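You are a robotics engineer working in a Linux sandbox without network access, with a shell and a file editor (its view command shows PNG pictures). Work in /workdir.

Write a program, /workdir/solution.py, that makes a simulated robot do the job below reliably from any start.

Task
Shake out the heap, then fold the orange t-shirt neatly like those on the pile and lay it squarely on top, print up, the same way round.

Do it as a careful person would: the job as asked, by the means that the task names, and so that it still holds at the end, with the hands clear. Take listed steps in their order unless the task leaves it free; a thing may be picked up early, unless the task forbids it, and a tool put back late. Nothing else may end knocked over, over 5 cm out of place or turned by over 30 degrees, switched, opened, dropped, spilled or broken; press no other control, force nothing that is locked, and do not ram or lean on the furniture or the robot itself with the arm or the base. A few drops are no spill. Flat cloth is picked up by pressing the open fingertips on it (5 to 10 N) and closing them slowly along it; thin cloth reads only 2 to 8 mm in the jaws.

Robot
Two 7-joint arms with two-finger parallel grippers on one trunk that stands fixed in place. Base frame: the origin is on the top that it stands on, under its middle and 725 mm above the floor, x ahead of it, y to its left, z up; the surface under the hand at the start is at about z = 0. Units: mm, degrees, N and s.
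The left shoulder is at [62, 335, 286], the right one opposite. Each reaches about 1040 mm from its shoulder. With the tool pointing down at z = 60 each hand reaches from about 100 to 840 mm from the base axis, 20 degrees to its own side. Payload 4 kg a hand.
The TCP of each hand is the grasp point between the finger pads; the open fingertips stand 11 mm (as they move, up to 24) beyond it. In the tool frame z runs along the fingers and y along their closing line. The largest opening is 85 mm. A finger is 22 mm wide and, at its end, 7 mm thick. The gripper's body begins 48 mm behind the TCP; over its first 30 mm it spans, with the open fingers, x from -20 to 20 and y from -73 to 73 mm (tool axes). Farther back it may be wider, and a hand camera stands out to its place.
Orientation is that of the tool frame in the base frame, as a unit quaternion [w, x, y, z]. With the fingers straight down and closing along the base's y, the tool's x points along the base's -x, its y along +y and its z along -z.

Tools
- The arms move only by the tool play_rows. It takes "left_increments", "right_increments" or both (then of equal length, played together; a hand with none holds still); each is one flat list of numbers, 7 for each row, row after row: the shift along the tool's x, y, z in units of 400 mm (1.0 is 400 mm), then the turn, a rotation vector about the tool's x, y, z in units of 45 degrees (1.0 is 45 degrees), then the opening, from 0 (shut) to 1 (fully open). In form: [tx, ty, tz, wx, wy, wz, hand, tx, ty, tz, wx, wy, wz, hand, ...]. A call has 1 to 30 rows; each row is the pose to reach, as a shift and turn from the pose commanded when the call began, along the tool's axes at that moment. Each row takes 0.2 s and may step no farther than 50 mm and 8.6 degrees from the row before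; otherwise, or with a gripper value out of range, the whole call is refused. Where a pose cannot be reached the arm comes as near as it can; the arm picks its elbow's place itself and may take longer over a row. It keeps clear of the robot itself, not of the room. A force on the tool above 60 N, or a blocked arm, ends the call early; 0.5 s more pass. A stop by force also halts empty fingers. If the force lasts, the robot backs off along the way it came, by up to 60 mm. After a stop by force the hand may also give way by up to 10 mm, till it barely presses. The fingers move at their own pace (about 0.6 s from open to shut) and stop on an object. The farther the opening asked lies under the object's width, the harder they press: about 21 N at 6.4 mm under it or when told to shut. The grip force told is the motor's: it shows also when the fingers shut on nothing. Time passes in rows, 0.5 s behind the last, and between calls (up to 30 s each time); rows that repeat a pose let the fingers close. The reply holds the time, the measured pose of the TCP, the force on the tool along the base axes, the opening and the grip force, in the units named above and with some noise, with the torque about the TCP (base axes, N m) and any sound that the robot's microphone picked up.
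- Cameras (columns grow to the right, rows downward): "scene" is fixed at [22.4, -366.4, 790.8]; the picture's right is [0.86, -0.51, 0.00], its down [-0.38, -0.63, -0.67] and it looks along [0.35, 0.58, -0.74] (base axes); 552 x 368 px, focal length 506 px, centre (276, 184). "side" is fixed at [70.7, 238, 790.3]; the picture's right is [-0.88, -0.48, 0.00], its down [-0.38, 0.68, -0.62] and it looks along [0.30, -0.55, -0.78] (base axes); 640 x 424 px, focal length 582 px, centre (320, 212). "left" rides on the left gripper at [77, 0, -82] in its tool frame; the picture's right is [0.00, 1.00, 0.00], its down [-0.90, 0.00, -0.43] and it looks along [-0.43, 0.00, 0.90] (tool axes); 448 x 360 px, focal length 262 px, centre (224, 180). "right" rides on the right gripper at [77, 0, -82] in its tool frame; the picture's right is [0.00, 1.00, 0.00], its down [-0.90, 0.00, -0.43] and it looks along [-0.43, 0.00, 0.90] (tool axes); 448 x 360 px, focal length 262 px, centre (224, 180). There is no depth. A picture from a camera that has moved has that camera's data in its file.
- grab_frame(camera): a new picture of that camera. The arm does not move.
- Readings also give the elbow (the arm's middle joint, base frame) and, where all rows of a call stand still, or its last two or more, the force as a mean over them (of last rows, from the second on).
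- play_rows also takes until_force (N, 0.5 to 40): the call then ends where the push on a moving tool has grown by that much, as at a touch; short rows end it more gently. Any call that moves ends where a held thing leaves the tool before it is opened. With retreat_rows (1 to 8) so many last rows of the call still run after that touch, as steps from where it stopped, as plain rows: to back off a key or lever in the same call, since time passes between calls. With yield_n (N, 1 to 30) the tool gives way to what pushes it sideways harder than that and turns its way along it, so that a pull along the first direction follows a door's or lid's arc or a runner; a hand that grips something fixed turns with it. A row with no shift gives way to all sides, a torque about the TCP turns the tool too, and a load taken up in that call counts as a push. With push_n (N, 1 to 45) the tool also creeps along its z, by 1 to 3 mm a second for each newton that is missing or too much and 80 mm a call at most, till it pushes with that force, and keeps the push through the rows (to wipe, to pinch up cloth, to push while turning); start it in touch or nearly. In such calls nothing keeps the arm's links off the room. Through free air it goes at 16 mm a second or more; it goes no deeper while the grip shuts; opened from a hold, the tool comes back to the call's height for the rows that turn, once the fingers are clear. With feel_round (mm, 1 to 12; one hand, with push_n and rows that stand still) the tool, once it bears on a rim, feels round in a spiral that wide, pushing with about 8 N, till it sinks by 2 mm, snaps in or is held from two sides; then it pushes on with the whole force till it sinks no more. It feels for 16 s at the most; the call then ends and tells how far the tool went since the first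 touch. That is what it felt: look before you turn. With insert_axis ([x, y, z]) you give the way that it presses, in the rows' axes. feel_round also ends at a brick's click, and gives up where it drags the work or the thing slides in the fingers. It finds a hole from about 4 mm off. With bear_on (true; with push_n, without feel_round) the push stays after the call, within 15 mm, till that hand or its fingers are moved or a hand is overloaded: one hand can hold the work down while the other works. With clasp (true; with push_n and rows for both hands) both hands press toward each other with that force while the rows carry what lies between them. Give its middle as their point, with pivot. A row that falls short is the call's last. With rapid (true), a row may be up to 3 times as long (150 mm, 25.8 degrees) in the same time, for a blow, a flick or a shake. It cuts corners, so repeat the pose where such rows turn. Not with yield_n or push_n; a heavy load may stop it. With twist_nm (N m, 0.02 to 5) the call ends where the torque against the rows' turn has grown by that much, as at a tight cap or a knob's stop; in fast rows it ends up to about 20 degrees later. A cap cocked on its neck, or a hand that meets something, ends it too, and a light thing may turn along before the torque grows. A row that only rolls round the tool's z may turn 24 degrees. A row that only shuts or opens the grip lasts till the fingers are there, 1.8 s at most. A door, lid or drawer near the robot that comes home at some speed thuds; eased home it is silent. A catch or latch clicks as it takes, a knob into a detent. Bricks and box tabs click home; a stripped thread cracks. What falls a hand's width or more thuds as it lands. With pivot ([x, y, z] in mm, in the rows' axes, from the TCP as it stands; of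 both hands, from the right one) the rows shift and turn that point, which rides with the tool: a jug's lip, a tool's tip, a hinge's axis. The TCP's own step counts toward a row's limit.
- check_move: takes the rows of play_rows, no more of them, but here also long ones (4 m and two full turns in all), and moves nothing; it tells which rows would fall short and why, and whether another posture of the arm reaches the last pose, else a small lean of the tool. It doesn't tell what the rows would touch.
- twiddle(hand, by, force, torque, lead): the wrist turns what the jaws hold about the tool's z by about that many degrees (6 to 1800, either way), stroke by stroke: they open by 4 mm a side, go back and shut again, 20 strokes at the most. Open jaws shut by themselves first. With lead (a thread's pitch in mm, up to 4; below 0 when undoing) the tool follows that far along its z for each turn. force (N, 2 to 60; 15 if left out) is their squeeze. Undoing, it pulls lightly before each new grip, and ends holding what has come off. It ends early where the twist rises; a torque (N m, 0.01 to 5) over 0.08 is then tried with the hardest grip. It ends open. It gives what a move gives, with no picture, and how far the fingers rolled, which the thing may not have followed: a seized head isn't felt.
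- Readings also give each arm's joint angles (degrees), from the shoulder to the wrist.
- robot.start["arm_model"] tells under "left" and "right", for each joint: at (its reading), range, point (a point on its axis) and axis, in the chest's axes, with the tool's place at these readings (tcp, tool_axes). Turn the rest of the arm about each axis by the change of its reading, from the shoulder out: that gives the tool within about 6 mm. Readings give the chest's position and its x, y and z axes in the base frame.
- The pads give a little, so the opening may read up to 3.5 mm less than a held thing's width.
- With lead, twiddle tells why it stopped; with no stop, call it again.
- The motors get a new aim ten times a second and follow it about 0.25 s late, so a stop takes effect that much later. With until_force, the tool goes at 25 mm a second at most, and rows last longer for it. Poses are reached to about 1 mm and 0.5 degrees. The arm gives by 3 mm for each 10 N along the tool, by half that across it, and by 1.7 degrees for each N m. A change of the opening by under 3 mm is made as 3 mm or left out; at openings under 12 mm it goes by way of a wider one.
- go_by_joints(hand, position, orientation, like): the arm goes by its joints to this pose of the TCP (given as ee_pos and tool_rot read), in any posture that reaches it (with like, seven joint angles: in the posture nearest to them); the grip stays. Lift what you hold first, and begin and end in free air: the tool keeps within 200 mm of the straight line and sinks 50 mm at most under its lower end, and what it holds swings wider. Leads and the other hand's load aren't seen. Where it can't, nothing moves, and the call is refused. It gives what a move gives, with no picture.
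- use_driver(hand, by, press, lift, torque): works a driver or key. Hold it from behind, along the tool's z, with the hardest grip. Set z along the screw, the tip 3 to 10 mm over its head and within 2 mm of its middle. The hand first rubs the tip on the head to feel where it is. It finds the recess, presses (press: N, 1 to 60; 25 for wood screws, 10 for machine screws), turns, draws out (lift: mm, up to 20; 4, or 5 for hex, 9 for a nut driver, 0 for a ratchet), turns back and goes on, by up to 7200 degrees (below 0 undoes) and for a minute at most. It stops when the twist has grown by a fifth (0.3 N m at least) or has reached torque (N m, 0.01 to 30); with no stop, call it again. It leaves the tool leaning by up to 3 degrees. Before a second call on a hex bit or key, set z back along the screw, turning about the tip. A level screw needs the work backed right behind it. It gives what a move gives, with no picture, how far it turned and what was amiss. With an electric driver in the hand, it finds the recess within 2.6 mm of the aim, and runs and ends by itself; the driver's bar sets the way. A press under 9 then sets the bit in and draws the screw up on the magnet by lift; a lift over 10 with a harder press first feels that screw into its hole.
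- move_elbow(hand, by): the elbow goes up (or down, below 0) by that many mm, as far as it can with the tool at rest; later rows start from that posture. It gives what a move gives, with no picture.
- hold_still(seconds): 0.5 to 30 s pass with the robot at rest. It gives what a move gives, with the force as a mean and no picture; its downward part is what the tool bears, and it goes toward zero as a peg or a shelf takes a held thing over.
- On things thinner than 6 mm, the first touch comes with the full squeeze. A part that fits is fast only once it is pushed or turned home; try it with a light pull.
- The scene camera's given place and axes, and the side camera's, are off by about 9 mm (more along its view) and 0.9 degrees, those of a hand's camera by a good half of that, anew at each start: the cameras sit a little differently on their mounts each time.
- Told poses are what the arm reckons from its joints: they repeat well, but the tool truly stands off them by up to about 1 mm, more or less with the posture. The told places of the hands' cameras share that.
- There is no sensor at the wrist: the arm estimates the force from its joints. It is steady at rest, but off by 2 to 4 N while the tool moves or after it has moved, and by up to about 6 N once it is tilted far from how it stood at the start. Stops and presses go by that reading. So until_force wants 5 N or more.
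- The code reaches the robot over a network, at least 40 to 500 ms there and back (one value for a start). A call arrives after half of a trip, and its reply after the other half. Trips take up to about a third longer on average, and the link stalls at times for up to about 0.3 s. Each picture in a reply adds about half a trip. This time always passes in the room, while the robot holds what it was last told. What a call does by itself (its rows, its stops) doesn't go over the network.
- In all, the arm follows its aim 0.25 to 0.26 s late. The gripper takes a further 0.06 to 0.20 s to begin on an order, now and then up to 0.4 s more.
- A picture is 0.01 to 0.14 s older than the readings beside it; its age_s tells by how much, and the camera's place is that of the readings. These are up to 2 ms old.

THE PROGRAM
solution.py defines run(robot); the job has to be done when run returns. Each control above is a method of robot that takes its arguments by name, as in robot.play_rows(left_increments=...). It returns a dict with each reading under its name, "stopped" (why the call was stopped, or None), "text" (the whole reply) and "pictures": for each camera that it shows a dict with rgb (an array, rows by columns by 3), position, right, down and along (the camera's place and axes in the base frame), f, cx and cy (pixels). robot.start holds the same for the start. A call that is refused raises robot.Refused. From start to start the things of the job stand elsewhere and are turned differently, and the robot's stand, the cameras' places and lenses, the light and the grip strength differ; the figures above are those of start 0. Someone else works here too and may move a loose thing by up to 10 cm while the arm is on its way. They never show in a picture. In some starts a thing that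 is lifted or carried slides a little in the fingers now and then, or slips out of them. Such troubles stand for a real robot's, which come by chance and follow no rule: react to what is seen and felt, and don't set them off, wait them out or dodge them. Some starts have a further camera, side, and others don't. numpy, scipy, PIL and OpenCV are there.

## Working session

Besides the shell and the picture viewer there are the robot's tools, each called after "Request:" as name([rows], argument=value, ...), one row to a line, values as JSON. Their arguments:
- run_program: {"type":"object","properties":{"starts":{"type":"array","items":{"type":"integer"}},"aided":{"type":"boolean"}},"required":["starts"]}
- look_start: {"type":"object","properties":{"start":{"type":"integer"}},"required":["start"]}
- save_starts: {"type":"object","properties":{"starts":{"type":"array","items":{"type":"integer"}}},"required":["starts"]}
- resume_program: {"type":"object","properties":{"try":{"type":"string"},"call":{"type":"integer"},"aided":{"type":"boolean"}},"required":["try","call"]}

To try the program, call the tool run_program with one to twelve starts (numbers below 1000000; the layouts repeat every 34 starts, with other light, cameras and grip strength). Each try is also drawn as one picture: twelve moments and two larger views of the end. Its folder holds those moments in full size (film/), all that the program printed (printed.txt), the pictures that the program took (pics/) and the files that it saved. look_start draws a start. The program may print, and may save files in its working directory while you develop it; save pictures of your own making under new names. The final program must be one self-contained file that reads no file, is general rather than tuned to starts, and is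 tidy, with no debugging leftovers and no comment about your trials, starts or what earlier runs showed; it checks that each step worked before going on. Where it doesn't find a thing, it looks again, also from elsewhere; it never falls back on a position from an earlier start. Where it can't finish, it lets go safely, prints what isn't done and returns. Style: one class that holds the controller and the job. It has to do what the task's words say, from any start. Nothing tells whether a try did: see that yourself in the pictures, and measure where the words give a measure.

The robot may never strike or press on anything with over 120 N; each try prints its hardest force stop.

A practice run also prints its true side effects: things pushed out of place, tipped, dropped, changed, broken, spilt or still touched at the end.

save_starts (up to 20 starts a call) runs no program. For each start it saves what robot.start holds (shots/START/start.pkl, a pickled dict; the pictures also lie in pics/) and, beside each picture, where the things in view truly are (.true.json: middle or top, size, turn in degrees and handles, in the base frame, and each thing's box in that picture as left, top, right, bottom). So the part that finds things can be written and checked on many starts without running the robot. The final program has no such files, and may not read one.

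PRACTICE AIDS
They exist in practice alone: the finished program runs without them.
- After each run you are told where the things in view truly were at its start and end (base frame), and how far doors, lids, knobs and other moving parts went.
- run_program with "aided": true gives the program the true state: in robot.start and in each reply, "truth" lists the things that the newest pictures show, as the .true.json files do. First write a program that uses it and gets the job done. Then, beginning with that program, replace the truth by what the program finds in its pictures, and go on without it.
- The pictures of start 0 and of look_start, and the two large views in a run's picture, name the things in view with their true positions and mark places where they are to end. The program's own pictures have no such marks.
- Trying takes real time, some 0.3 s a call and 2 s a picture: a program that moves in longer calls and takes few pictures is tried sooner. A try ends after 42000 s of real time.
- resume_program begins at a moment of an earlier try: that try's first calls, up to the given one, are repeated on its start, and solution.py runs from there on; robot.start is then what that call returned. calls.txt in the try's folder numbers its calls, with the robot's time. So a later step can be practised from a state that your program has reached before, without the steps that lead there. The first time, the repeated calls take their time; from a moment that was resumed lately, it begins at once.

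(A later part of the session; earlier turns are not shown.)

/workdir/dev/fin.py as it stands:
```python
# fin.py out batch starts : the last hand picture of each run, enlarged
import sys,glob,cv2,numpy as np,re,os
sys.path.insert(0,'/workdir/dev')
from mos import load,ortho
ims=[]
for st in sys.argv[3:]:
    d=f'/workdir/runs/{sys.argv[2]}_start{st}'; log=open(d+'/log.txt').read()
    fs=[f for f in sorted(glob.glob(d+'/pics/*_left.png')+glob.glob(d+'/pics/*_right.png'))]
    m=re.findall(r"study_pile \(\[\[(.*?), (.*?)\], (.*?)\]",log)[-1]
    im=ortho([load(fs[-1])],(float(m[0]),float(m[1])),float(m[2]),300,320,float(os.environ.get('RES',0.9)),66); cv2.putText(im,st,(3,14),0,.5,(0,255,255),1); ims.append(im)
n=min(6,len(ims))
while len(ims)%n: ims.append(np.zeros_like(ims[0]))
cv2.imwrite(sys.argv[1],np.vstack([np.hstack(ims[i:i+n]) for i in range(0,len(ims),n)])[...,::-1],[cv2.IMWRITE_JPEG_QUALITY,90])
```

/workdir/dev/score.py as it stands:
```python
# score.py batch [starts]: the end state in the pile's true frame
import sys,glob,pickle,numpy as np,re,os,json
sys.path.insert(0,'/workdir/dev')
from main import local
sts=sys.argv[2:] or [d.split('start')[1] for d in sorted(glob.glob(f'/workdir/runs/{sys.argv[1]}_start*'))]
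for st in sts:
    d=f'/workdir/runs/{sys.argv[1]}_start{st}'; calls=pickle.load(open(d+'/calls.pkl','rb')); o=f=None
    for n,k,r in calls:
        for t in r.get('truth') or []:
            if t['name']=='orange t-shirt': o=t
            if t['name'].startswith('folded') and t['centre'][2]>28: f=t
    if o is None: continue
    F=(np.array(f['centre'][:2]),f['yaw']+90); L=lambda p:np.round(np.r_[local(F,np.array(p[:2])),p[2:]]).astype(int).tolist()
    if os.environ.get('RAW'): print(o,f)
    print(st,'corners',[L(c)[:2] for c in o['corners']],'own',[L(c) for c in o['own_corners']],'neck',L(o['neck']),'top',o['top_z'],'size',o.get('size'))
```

Request:
run_program(starts=[2,11,16,18,20,24,25,28,29,8,12,33], aided=true)

```text
start 2: the program ran to its end; ended at 393 s after 150 calls; force stops 0; side effects: linen duster was pushed out of place; picture: runs/015_start2/film.png
truly, at the start (base frame, mm): orange t-shirt middle [347.0, 11.0, 32.0], its own corners (two of the hem, then the upper outer ends) [[301.0, -54.0, 1.0], [340.0, 8.0, 1.0], [455.0, -11.0, 1.0], [252.0, 15.0, 1.0]], the middle of its top edge [416.0, 63.0, 5.0], 21% lying open; checked duster middle [525.0, -221.0, 21.0], its own corners [[520.0, -249.0, 1.0], [482.0, -140.0, 1.0], [514.0, -173.0, 44.0], [542.0, -359.0, 1.0]], 21% lying open; folded orange t-shirt middle [342.0, -412.0, 37.0], turned -42.0 degrees; folded orange t-shirt middle [341.0, -403.0, 16.0], turned -45.0 degrees; shirt board middle [342.0, -405.0, 3.0], turned -43.0 degrees
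truly, at the end (base frame, mm): orange t-shirt middle [319.0, -299.0, 48.0], its own corners (two of the hem, then the upper outer ends) [[267.0, -240.0, 2.0], [314.0, -207.0, 2.0], [339.0, -198.0, 5.0], [363.0, -298.0, 59.0]], the middle of its top edge [327.0, -225.0, 51.0], 24% lying open; checked duster middle [390.0, -342.0, 59.0], its own corners [[435.0, -264.0, 5.0], [290.0, -388.0, 93.0], [454.0, -405.0, 48.0], [405.0, -253.0, 1.0]], 34% lying open; folded orange t-shirt middle [349.0, -390.0, 37.0], turned -41.0 degrees; folded orange t-shirt middle [349.0, -382.0, 16.0], turned -44.0 degrees; shirt board middle [348.0, -387.0, 3.0], turned -43.0 degrees
Not done: the shirt isn't neatly on the pile, because the shirt doesn't lie squarely on the pile

start 11: the program ran to its end; ended at 344 s after 124 calls; force stops 0; side effects: none; picture: runs/015_start11/film.png
truly, at the start (base frame, mm): orange t-shirt middle [432.0, 7.0, 32.0], its own corners (two of the hem, then the upper outer ends) [[406.0, -68.0, 1.0], [426.0, 2.0, 1.0], [542.0, 16.0, 1.0], [340.0, -16.0, 1.0]], the middle of its top edge [484.0, 76.0, 5.0], 21% lying open; checked duster middle [595.0, -221.0, 21.0], its own corners [[590.0, -249.0, 1.0], [553.0, -140.0, 1.0], [585.0, -173.0, 44.0], [612.0, -359.0, 1.0]], 21% lying open; folded orange t-shirt middle [366.0, -450.0, 37.0], turned -19.0 degrees; folded orange t-shirt middle [362.0, -443.0, 16.0], turned -21.0 degrees; shirt board middle [364.0, -444.0, 3.0], turned -20.0 degrees
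truly, at the end (base frame, mm): orange t-shirt middle [363.0, -461.0, 61.0], its own corners (two of the hem, then the upper outer ends) [[332.0, -362.0, 53.0], [447.0, -398.0, 55.0], [399.0, -417.0, 64.0], [423.0, -433.0, 68.0]], the middle of its top edge [419.0, -364.0, 49.0], 28% lying open; folded orange t-shirt middle [366.0, -450.0, 37.0], turned -19.0 degrees; shirt board middle [364.0, -444.0, 3.0], turned -20.0 degrees

start 16: the program ran to its end; ended at 326 s after 129 calls; force stops 0; side effects: none; picture: runs/015_start16/film.png
truly, at the start (base frame, mm): orange t-shirt middle [395.0, 53.0, 32.0], its own corners (two of the hem, then the upper outer ends) [[338.0, -3.0, 1.0], [387.0, 51.0, 1.0], [497.0, 11.0, 1.0], [303.0, 75.0, 1.0]], the middle of its top edge [473.0, 91.0, 5.0], 21% lying open; checked duster middle [560.0, -186.0, 21.0], its own corners [[555.0, -213.0, 1.0], [518.0, -105.0, 1.0], [550.0, -138.0, 44.0], [577.0, -323.0, 1.0]], 21% lying open; folded orange t-shirt middle [382.0, -428.0, 37.0], turned -39.0 degrees; folded orange t-shirt middle [381.0, -420.0, 16.0], turned -42.0 degrees; shirt board middle [382.0, -421.0, 3.0], turned -40.0 degrees
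truly, at the end (base frame, mm): orange t-shirt middle [376.0, -430.0, 60.0], its own corners (two of the hem, then the upper outer ends) [[373.0, -320.0, 53.0], [494.0, -422.0, 63.0], [354.0, -371.0, 65.0], [447.0, -423.0, 58.0]], the middle of its top edge [452.0, -344.0, 49.0], 28% lying open; folded orange t-shirt middle [382.0, -428.0, 37.0], turned -39.0 degrees; folded orange t-shirt middle [381.0, -420.0, 16.0], turned -42.0 degrees; shirt board middle [382.0, -421.0, 3.0], turned -40.0 degrees; checked duster middle [560.0, -186.0, 21.0], its own corners [[555.0, -213.0, 1.0], [518.0, -105.0, 1.0], [551.0, -138.0, 44.0], [577.0, -323.0, 1.0]], 21% lying open

start 18: the program ran to its end; ended at 262 s after 118 calls; force stops 0; side effects: none; picture: runs/015_start18/film.png
truly, at the start (base frame, mm): orange t-shirt middle [404.0, -52.0, 32.0], its own corners (two of the hem, then the upper outer ends) [[354.0, -114.0, 1.0], [397.0, -55.0, 1.0], [510.0, -82.0, 1.0], [310.0, -41.0, 1.0]], the middle of its top edge [477.0, -6.0, 5.0], 21% lying open; checked duster middle [631.0, -256.0, 21.0], its own corners [[626.0, -284.0, 1.0], [588.0, -175.0, 1.0], [620.0, -208.0, 44.0], [648.0, -394.0, 1.0]], 21% lying open; folded orange t-shirt middle [372.0, -420.0, 37.0], turned -54.0 degrees; folded orange t-shirt middle [373.0, -412.0, 16.0], turned -57.0 degrees; shirt board middle [373.0, -413.0, 3.0], turned -55.0 degrees
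truly, at the end (base frame, mm): orange t-shirt middle [368.0, -423.0, 62.0], its own corners (two of the hem, then the upper outer ends) [[417.0, -361.0, 57.0], [478.0, -423.0, 51.0], [394.0, -430.0, 73.0], [392.0, -401.0, 53.0]], the middle of its top edge [458.0, -356.0, 49.0], 28% lying open; shirt board middle [373.0, -413.0, 3.0], turned -55.0 degrees

start 20: the program ran to its end; ended at 330 s after 127 calls; force stops 0; side effects: none; picture: runs/015_start20/film.png
truly, at the start (base frame, mm): orange t-shirt middle [430.0, 25.0, 32.0], its own corners (two of the hem, then the upper outer ends) [[371.0, -27.0, 1.0], [422.0, 24.0, 1.0], [530.0, -21.0, 1.0], [339.0, 52.0, 1.0]], the middle of its top edge [510.0, 60.0, 5.0], 21% lying open; folded orange t-shirt middle [411.0, -425.0, 37.0], turned -24.0 degrees; checked duster middle [595.0, -221.0, 21.0], its own corners [[590.0, -249.0, 1.0], [553.0, -140.0, 1.0], [585.0, -173.0, 44.0], [612.0, -359.0, 1.0]], 21% lying open; folded orange t-shirt middle [408.0, -418.0, 16.0], turned -27.0 degrees; shirt board middle [409.0, -419.0, 3.0], turned -25.0 degrees
truly, at the end (base frame, mm): orange t-shirt middle [403.0, -432.0, 61.0], its own corners (two of the hem, then the upper outer ends) [[379.0, -326.0, 52.0], [488.0, -403.0, 63.0], [390.0, -349.0, 63.0], [482.0, -436.0, 65.0]], the middle of its top edge [448.0, -323.0, 49.0], 28% lying open; folded orange t-shirt middle [411.0, -425.0, 37.0], turned -24.0 degrees; folded orange t-shirt middle [407.0, -418.0, 16.0], turned -27.0 degrees; shirt board middle [409.0, -419.0, 3.0], turned -25.0 degrees; checked duster middle [595.0, -221.0, 21.0], its own corners [[590.0, -249.0, 1.0], [553.0, -140.0, 1.0], [585.0, -173.0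, 44.0], [612.0, -359.0, 1.0]], 22% lying open

start 24: the program ran to its end; ended at 330 s after 140 calls; force stops 0; side effects: none; picture: runs/015_start24/film.png
truly, at the start (base frame, mm): orange t-shirt middle [362.0, -20.0, 32.0], its own corners (two of the hem, then the upper outer ends) [[294.0, -60.0, 1.0], [354.0, -20.0, 1.0], [451.0, -85.0, 1.0], [278.0, 23.0, 1.0]], the middle of its top edge [447.0, -2.0, 5.0], 20% lying open; checked duster middle [560.0, -256.0, 21.0], its own corners [[555.0, -284.0, 1.0], [518.0, -175.0, 1.0], [550.0, -208.0, 44.0], [577.0, -394.0, 1.0]], 21% lying open; folded orange t-shirt middle [309.0, -433.0, 37.0], turned -42.0 degrees; folded orange t-shirt middle [309.0, -425.0, 16.0], turned -45.0 degrees; shirt board middle [310.0, -426.0, 3.0], turned -43.0 degrees
truly, at the end (base frame, mm): orange t-shirt middle [298.0, -436.0, 57.0], its own corners (two of the hem, then the upper outer ends) [[278.0, -334.0, 51.0], [405.0, -466.0, 64.0], [330.0, -362.0, 57.0], [356.0, -414.0, 54.0]], the middle of its top edge [372.0, -330.0, 44.0], 34% lying open; folded orange t-shirt middle [309.0, -433.0, 37.0], turned -42.0 degrees; folded orange t-shirt middle [309.0, -425.0, 16.0], turned -45.0 degrees; shirt board middle [310.0, -426.0, 3.0], turned -43.0 degrees

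start 25: the program ran to its end; ended at 383 s after 135 calls; force stops 0; side effects: linen duster was pushed out of place; picture: runs/015_start25/film.png
truly, at the start (base frame, mm): orange t-shirt middle [415.0, -12.0, 32.0], its own corners (two of the hem, then the upper outer ends) [[383.0, -85.0, 1.0], [409.0, -17.0, 1.0], [526.0, -13.0, 1.0], [322.0, -26.0, 1.0]], the middle of its top edge [474.0, 52.0, 5.0], 20% lying open; checked duster middle [560.0, -256.0, 21.0], its own corners [[555.0, -284.0, 1.0], [518.0, -175.0, 1.0], [550.0, -208.0, 44.0], [577.0, -394.0, 1.0]], 21% lying open; folded orange t-shirt middle [316.0, -458.0, 37.0], turned -23.0 degrees; folded orange t-shirt middle [313.0, -450.0, 16.0], turned -25.0 degrees; shirt board middle [314.0, -451.0, 3.0], turned -24.0 degrees
truly, at the end (base frame, mm): orange t-shirt middle [267.0, -428.0, 51.0], its own corners (two of the hem, then the upper outer ends) [[228.0, -519.0, 63.0], [367.0, -525.0, 49.0], [319.0, -297.0, 1.0], [315.0, -390.0, 54.0]], the middle of its top edge [238.0, -318.0, 15.0], 31% lying open; checked duster middle [368.0, -460.0, 58.0], its own corners [[285.0, -381.0, 75.0], [334.0, -549.0, 48.0], [462.0, -409.0, 3.0], [458.0, -353.0, 1.0]], 38% lying open; shirt board middle [314.0, -451.0, 3.0], turned -24.0 degrees
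Not done: the shirt isn't neatly on the pile, because the shirt doesn't lie squarely on the pile

start 28: the program ran to its end; ended at 338 s after 123 calls; force stops 0; side effects: none; picture: runs/015_start28/film.png
truly, at the start (base frame, mm): orange t-shirt middle [425.0, 36.0, 32.0], its own corners (two of the hem, then the upper outer ends) [[400.0, -39.0, 1.0], [419.0, 31.0, 1.0], [535.0, 46.0, 1.0], [333.0, 13.0, 1.0]], the middle of its top edge [477.0, 106.0, 5.0], 20% lying open; folded orange t-shirt middle [342.0, -410.0, 37.0], turned -35.0 degrees; checked duster middle [595.0, -221.0, 21.0], its own corners [[590.0, -249.0, 1.0], [553.0, -140.0, 1.0], [585.0, -173.0, 44.0], [612.0, -359.0, 1.0]], 21% lying open; folded orange t-shirt middle [340.0, -402.0, 16.0], turned -37.0 degrees; shirt board middle [341.0, -403.0, 3.0], turned -36.0 degrees
truly, at the end (base frame, mm): orange t-shirt middle [330.0, -419.0, 62.0], its own corners (two of the hem, then the upper outer ends) [[326.0, -327.0, 64.0], [413.0, -380.0, 52.0], [373.0, -401.0, 61.0], [387.0, -435.0, 59.0]], the middle of its top edge [376.0, -313.0, 49.0], 27% lying open; folded orange t-shirt middle [341.0, -411.0, 37.0], turned -35.0 degrees; folded orange t-shirt middle [339.0, -403.0, 16.0], turned -37.0 degrees; shirt board middle [341.0, -403.0, 3.0], turned -36.0 degrees

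start 29: the program ran to its end; ended at 379 s after 137 calls; force stops 0; side effects: none; picture: runs/015_start29/film.png
truly, at the start (base frame, mm): orange t-shirt middle [373.0, 57.0, 32.0], its own corners (two of the hem, then the upper outer ends) [[310.0, 8.0, 1.0], [365.0, 56.0, 1.0], [469.0, 4.0, 1.0], [284.0, 89.0, 1.0]], the middle of its top edge [454.0, 86.0, 5.0], 21% lying open; checked duster middle [560.0, -186.0, 21.0], its own corners [[555.0, -213.0, 1.0], [518.0, -105.0, 1.0], [550.0, -138.0, 44.0], [577.0, -323.0, 1.0]], 21% lying open; folded orange t-shirt middle [373.0, -421.0, 37.0], turned -43.0 degrees; folded orange t-shirt middle [372.0, -412.0, 16.0], turned -45.0 degrees; shirt board middle [373.0, -414.0, 3.0], turned -44.0 degrees
truly, at the end (base frame, mm): orange t-shirt middle [362.0, -434.0, 60.0], its own corners (two of the hem, then the upper outer ends) [[358.0, -364.0, 53.0], [460.0, -431.0, 52.0], [392.0, -349.0, 53.0], [433.0, -408.0, 49.0]], the middle of its top edge [449.0, -337.0, 49.0], 32% lying open; shirt board middle [373.0, -414.0, 3.0], turned -44.0 degrees

start 8: the program ran to its end; ended at 285 s after 120 calls; force stops 0; side effects: none; picture: runs/015_start8/film.png
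truly, at the start (base frame, mm): orange t-shirt middle [366.0, -97.0, 32.0], its own corners (two of the hem, then the upper outer ends) [[304.0, -145.0, 1.0], [359.0, -98.0, 1.0], [463.0, -150.0, 1.0], [277.0, -65.0, 1.0]], the middle of its top edge [448.0, -68.0, 5.0], 21% lying open; folded orange t-shirt middle [381.0, -508.0, 37.0], turned -33.0 degrees; folded orange t-shirt middle [379.0, -500.0, 16.0], turned -36.0 degrees; shirt board middle [380.0, -501.0, 3.0], turned -34.0 degrees; checked duster middle [560.0, -327.0, 21.0], its own corners [[555.0, -355.0, 1.0], [518.0, -246.0, 1.0], [550.0, -279.0, 44.0], [577.0, -465.0, 1.0]], 21% lying open
truly, at the end (base frame, mm): orange t-shirt middle [453.0, -513.0, 51.0], its own corners (two of the hem, then the upper outer ends) [[485.0, -426.0, 20.0], [516.0, -524.0, 21.0], [501.0, -544.0, 39.0], [409.0, -344.0, 9.0]], the middle of its top edge [553.0, -504.0, 3.0], 26% lying open; folded orange t-shirt middle [381.0, -508.0, 37.0], turned -33.0 degrees; folded orange t-shirt middle [379.0, -500.0, 16.0], turned -36.0 degrees; shirt board middle [380.0, -501.0, 3.0], turned -34.0 degrees; checked duster middle [561.0, -330.0, 20.0], its own corners [[555.0, -355.0, 1.0], [517.0, -247.0, 1.0], [548.0, -291.0, 41.0], [579.0, -467.0, 1.0]], 21% lying open
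Not done: the shirt isn't neatly on the pile, because the folded shirt slipped out of the fingers

start 12: the program ran to its end; ended at 282 s after 118 calls; force stops 0; side effects: none; picture: runs/015_start12/film.png
truly, at the start (base frame, mm): orange t-shirt middle [460.0, -55.0, 32.0], its own corners (two of the hem, then the upper outer ends) [[390.0, -94.0, 1.0], [452.0, -55.0, 1.0], [547.0, -123.0, 1.0], [377.0, -10.0, 1.0]], the middle of its top edge [545.0, -40.0, 5.0], 21% lying open; folded orange t-shirt middle [453.0, -484.0, 37.0], turned -32.0 degrees; folded orange t-shirt middle [450.0, -476.0, 16.0], turned -35.0 degrees; shirt board middle [451.0, -477.0, 3.0], turned -34.0 degrees; checked duster middle [631.0, -256.0, 21.0], its own corners [[626.0, -284.0, 1.0], [588.0, -175.0, 1.0], [620.0, -208.0, 44.0], [648.0, -394.0, 1.0]], 21% lying open
truly, at the end (base frame, mm): orange t-shirt middle [446.0, -488.0, 62.0], its own corners (two of the hem, then the upper outer ends) [[439.0, -389.0, 53.0], [515.0, -437.0, 53.0], [473.0, -432.0, 71.0], [431.0, -468.0, 68.0]], the middle of its top edge [502.0, -385.0, 49.0], 29% lying open; folded orange t-shirt middle [450.0, -476.0, 16.0], turned -35.0 degrees; shirt board middle [451.0, -477.0, 3.0], turned -34.0 degrees; checked duster middle [631.0, -258.0, 21.0], its own corners [[626.0, -284.0, 1.0], [588.0, -176.0, 1.0], [626.0, -221.0, 43.0], [648.0, -394.0, 1.0]], 21% lying open

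start 33: the program ran to its end; ended at 327 s after 125 calls; force stops 0; side effects: none; picture: runs/015_start33/film.png
truly, at the start (base frame, mm): orange t-shirt middle [489.0, -24.0, 32.0], its own corners (two of the hem, then the upper outer ends) [[417.0, -58.0, 1.0], [481.0, -23.0, 1.0], [571.0, -97.0, 1.0], [409.0, 27.0, 1.0]], the middle of its top edge [575.0, -14.0, 5.0], 20% lying open; folded orange t-shirt middle [391.0, -408.0, 37.0], turned -59.0 degrees; folded orange t-shirt middle [392.0, -400.0, 16.0], turned -61.0 degrees; shirt board middle [393.0, -401.0, 3.0], turned -60.0 degrees; checked duster middle [631.0, -256.0, 21.0], its own corners [[626.0, -284.0, 1.0], [588.0, -175.0, 1.0], [620.0, -208.0, 44.0], [648.0, -394.0, 1.0]], 21% lying open
truly, at the end (base frame, mm): orange t-shirt middle [376.0, -412.0, 62.0], its own corners (two of the hem, then the upper outer ends) [[423.0, -342.0, 49.0], [441.0, -415.0, 56.0], [415.0, -337.0, 64.0], [377.0, -401.0, 61.0]], the middle of its top edge [457.0, -318.0, 49.0], 29% lying open; folded orange t-shirt middle [391.0, -408.0, 37.0], turned -59.0 degrees; folded orange t-shirt middle [392.0, -400.0, 16.0], turned -61.0 degrees; shirt board middle [393.0, -401.0, 3.0], turned -60.0 degrees; checked duster middle [631.0, -256.0, 21.0], its own corners [[626.0, -284.0, 1.0], [589.0, -176.0, 1.0], [620.0, -208.0, 44.0], [648.0, -394.0, 1.0]], 21% lying open
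Not done: the shirt isn't neatly on the pile, because the shirt doesn't lie squarely on the pile
```

```bash
cd /workdir; python3 dev/score.py 015 | cut -c1-230; RES=1.0 python3 dev/fin.py /tmp/a.jpg 015 11 16 18 20 24 28 29 12 33 2 25 8; grep -HE "nip_deeper|feel_pile|pinch \(False|LOST|lies_flat False| NO|play" runs/015*/log.txt | cut -c10-170
```

```text
11 corners [[-82, -112], [77, -111], [90, 101], [-84, 91]] own [[-61, 72, 53], [60, 76, 55], [20, 42, 64], [48, 35, 68]] neck [22, 99, 49] top 80.0 size None
12 corners [[-82, -110], [79, -103], [88, 109], [-97, 97]] own [[-61, 74, 53], [29, 73, 53], [-10, 55, 71], [-26, 2, 68]] neck [-10, 110, 49] top 84.0 size None
16 corners [[-83, -109], [82, -95], [71, 109], [-97, 98]] own [[-75, 78, 53], [83, 75, 63], [-58, 27, 65], [47, 45, 58]] neck [2, 109, 49] top 84.0 size None
18 corners [[83, -98], [97, 105], [-106, 93], [-82, -109]] own [[-22, 72, 57], [65, 85, 51], [21, 13, 73], [-4, 29, 53]] neck [-1, 109, 49] top 82.0 size None
2 corners [[-53, -93], [-2, 129], [-128, 171], [-165, 24]] own [[-160, 59, 2], [-146, 115, 2], [-134, 138, 5], [-50, 79, 59]] neck [-125, 110, 51] top 87.0 size None
20 corners [[-84, -110], [65, -108], [88, 100], [-88, 106]] own [[-70, 77, 52], [61, 51, 63], [-50, 61, 63], [69, 19, 65]] neck [-8, 108, 49] top 83.0 size None
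24 corners [[-88, -121], [87, -113], [96, 108], [-110, 106]] own [[-89, 53, 51], [93, 40, 64], [-32, 67, 57], [22, 46, 54]] neck [-22, 119, 44] top 78.0 size None
25 corners [[-84, -122], [73, -71], [-14, 164], [-162, 125]] own [[-58, -90, 63], [73, -41, 49], [-61, 150, 1], [-28, 63, 54]] neck [-127, 99, 15] top 96.0 size None
28 corners [[-88, -107], [69, -112], [76, 99], [-96, 97]] own [[-60, 60, 64], [41, 67, 52], [20, 27, 61], [51, 7, 59]] neck [-28, 100, 49] top 83.0 size None
29 corners [[-83, -129], [86, -114], [92, 109], [-101, 96]] own [[-50, 31, 53], [70, 52, 52], [-35, 66, 53], [35, 50, 49]] neck [-2, 113, 49] top 80.0 size None
33 corners [[88, -101], [72, 110], [-112, 89], [-72, -122]] own [[-40, 61, 49], [32, 39, 56], [-48, 57, 64], [-13, -8, 61]] neck [-43, 103, 49] top 84.0 size None
8 corners [[67, -111], [173, 69], [84, 151], [-77, 152]] own [[43, 125, 20], [122, 60, 21], [120, 35, 39], [-66, 153, 9]] neck [142, 97, 3] top 89.0 size None
start11/log.txt:[ 246  47.3] play ['left hand out of reach, approached as far as the arm can: row 15 (row 15: the arm would meet the other arm; short by 12.0 mm 
start11/log.txt:[4190 194.3] play ['the left upper arm leant on something, up to 31 N', 'stopped in row 12 (left hand): the arm was blocked (upper arm on somethi
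start11/log.txt:[5360 307.6] play ["stopped in row 12 (right hand): the force on the tool changed by as much as was asked; the commanded pose now lies on the row
start11/log.txt:[5366 309.1] feel_pile (50, 0)
start12/log.txt:[5074 250.6] play ["stopped in row 13 (right hand): the force on the tool changed by as much as was asked; the commanded pose now lies on the row
start12/log.txt:[5081 252.1] feel_pile (45, 0)
start16/log.txt:[4038 197.5] play ['the left upper arm leant on something, up to 135 N', 'stopped in row 15 (left hand): the arm was blocked (upper arm on someth
start16/log.txt:[4072 198.4] play ['the left upper arm leant on something, up to 65 N', 'stopped in row 1 (left hand): the arm was blocked (upper arm on somethin
start16/log.txt:[4106 199.4] play ['the left upper arm leant on something, up to 51 N', 'stopped in row 1 (left hand): the arm was blocked (upper arm on somethin
start16/log.txt:[4155 202.0] play ['the left upper arm leant on something, up to 13 N']
start16/log.txt:[5144 293.6] play ["stopped in row 14 (right hand): the force on the tool changed by as much as was asked; the commanded pose now lies on the row
start16/log.txt:[5149 294.9] feel_pile (46, 0)
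start18/log.txt:[4765 231.3] play ["stopped in row 12 (right hand): the force on the tool changed by as much as was asked; the commanded pose now lies on the row
start18/log.txt:[4770 232.6] feel_pile (43, 0)
start2/log.txt:[4236 207.1] nip_deeper (['left'], True, [4.8, 2.0])
start2/log.txt:[4408 211.2] play ['the left upper arm leant on something, up to 53 N', 'stopped in row 12 (left hand): the arm was blocked (upper arm on somethin
start2/log.txt:[4493 213.0] play ['the left upper arm leant on something, up to 36 N', 'stopped in row 1 (left hand): the arm was blocked (upper arm on something
start2/log.txt:[4540 214.0] play ['the left upper arm leant on something, up to 39 N', 'stopped in row 1 (left hand): the arm was blocked (upper arm on something
start2/log.txt:[4597 215.6] play ['the left upper arm leant on something, up to 30 N', 'stopped in row 3 (left hand): the arm was blocked; the commanded pose is 
start2/log.txt:[5634 308.6] play ["stopped in row 24 (right hand): the force on the tool changed by as much as was asked; the commanded pose now lies on the row'
start2/log.txt:[5641 310.0] feel_pile (42, 0)
start2/log.txt:[5716 330.9] edge_is_there left NO
start2/log.txt:[5720 332.8] pinch (False, 'want', 0, None, {'r': ([248, -10], 'l-10p10', 11), 'l': ([269, 35], 'l-10p30', 44)}, 90)
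start20/log.txt:[5714 299.1] play ["stopped in row 14 (right hand): the force on the tool changed by as much as was asked; the commanded pose now lies on the row
start20/log.txt:[5720 300.4] feel_pile (47, 0)
start24/log.txt:[5295 292.5] play ["stopped in row 19 (right hand): the force on the tool changed by as much as was asked; the commanded pose now lies on the row
start24/log.txt:[5303 293.8] feel_pile (47, 0)
start25/log.txt:[5800 331.6] play ["stopped in row 17 (right hand): the force on the tool changed by as much as was asked; the commanded pose now lies on the row
start25/log.txt:[5808 333.2] feel_pile (41, 0)
start25/log.txt:[6524 371.3] play ['left hand out of reach, approached as far as the arm can: row 7 (row 7: the arm would meet the other arm; short by 33.0 mm an
start25/log.txt:[6537 375.6] play ['left hand out of reach, approached as far as the arm can: row 1 (row 1: the arm would meet the other arm; short by 10.0 mm an
start28/log.txt:[ 254  53.4] play ['left hand out of reach, approached as far as the arm can: row 15 (row 15: the arm would meet the other arm; short by 11.0 mm 
start28/log.txt:[5325 292.9] play ["stopped in row 18 (right hand): the force on the tool changed by as much as was asked; the commanded pose now lies on the row
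start28/log.txt:[5333 294.5] feel_pile (41, 0)
start28/log.txt:[6105 325.2] play ['stopped in row 5 (left hand): the arm was blocked (arm near the other arm); the commanded pose is now the measured one']
start29/log.txt:[4360 216.7] play ["right hand out of reach, approached as far as the arm can: row 13 (row 13: the arm would meet the robot's body; short by 4.0 
start29/log.txt:[5728 343.2] play ["stopped in row 15 (right hand): the force on the tool changed by as much as was asked; the commanded pose now lies on the row
start29/log.txt:[5734 344.8] feel_pile (49, 0)
start33/log.txt:[3758 175.7] play ['left hand out of reach, approached as far as the arm can: row 14 (row 14: the arm would meet the other arm; short by 23.0 mm 
start33/log.txt:[5156 295.4] play ["stopped in row 15 (right hand): the force on the tool changed by as much as was asked; the commanded pose now lies on the row
start33/log.txt:[5162 296.6] feel_pile (50, 0)
start8/log.txt:[4014 173.4] nip_deeper (['left'], True, [3.4, 1.9])
start8/log.txt:[5083 258.4] play ["stopped in row 18 (right hand): the force on the tool changed by as much as was asked; the commanded pose now lies on the row'
start8/log.txt:[5089 259.8] feel_pile (48, 0)
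start8/log.txt:[5368 275.2] play ['stopped in row 6 (left hand): the held thing left the tool; the commanded pose is now the measured one']
start8/log.txt:[5759 284.6] lay LOST
```

View /tmp/a.jpg

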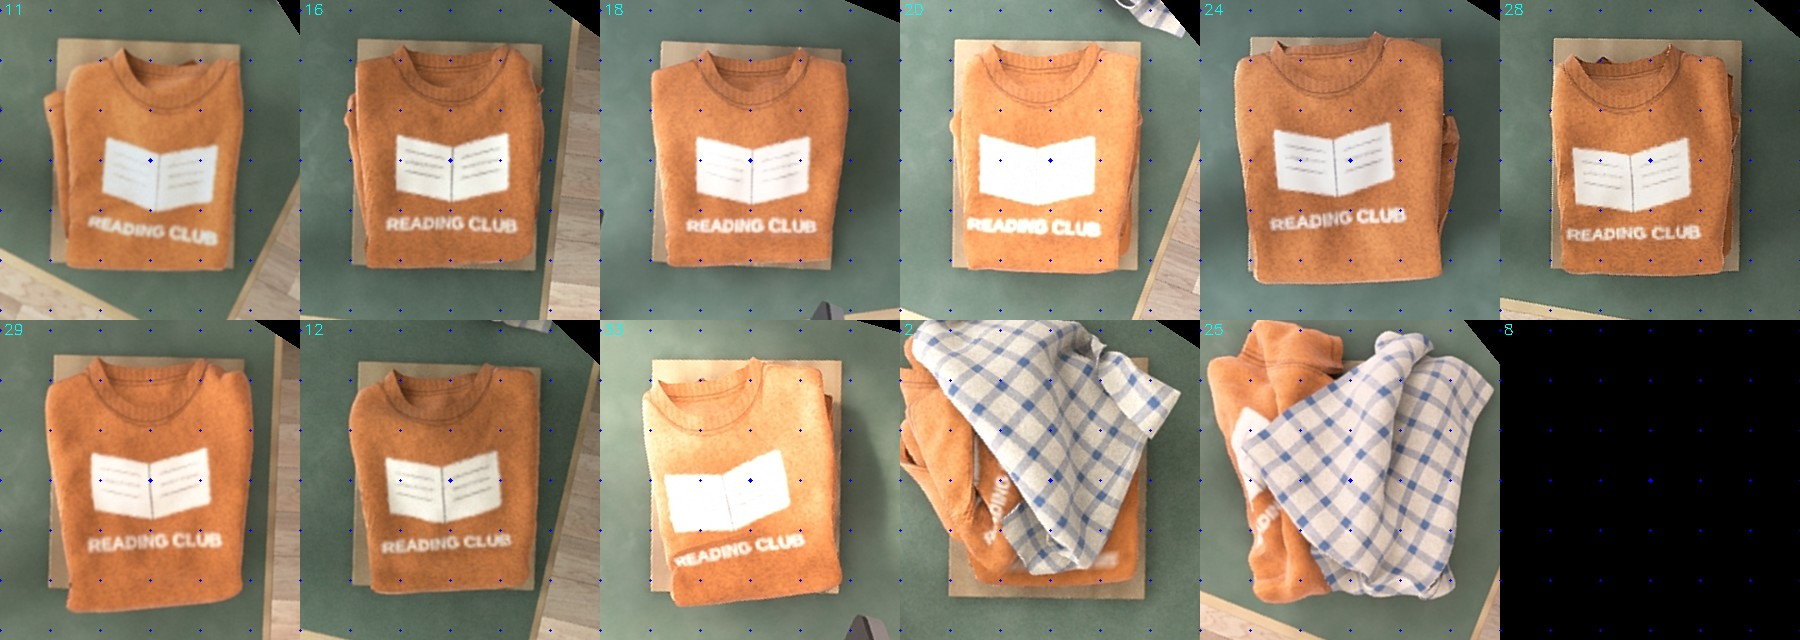

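```bash
cd /workdir; ls; ls dev; wc -l dev/main.py; ls runs 2>/dev/null | head; ls | head -50
```

```text
dev
pics
runs
shots
solution.py
start0
__pycache__
allmock.sh
cls.py
colours.py
core.py
core2.py
cv.py
ed.py
fin.py
fl.py
fp.py
hv.py
kin.py
lay.py
lib.py
lib2.py
list.py
list2.py
list3.py
m_scene0.jpg
m_scene1.jpg
m_scene2.jpg
m_side0.jpg
m_side1.jpg
m_side2.jpg
main.py
main_009.py
main_012.py
main_013.py
main_015.py
mock.py
mock2.py
mont.py
mos.py
o0.jpg
o1.jpg
o2.jpg
ortho.py
pick.py
piles.json
pinches.py
place.py
pv.py
scat.py
score.py
shots.py
stages.py
t.jpg
t2.jpg
t_kin.py
tc.py
tile.py
tv.py
variants.py
variants0.py
wall.py
wc.npz
why.py
wrap.py
wv.py
1158 dev/main.py
002_start1
004_start4
005_start13
005_start4
005_start6
006_start1
006_start13
006_start15
006_start17
006_start22
dev
pics
runs
shots
solution.py
start0
```

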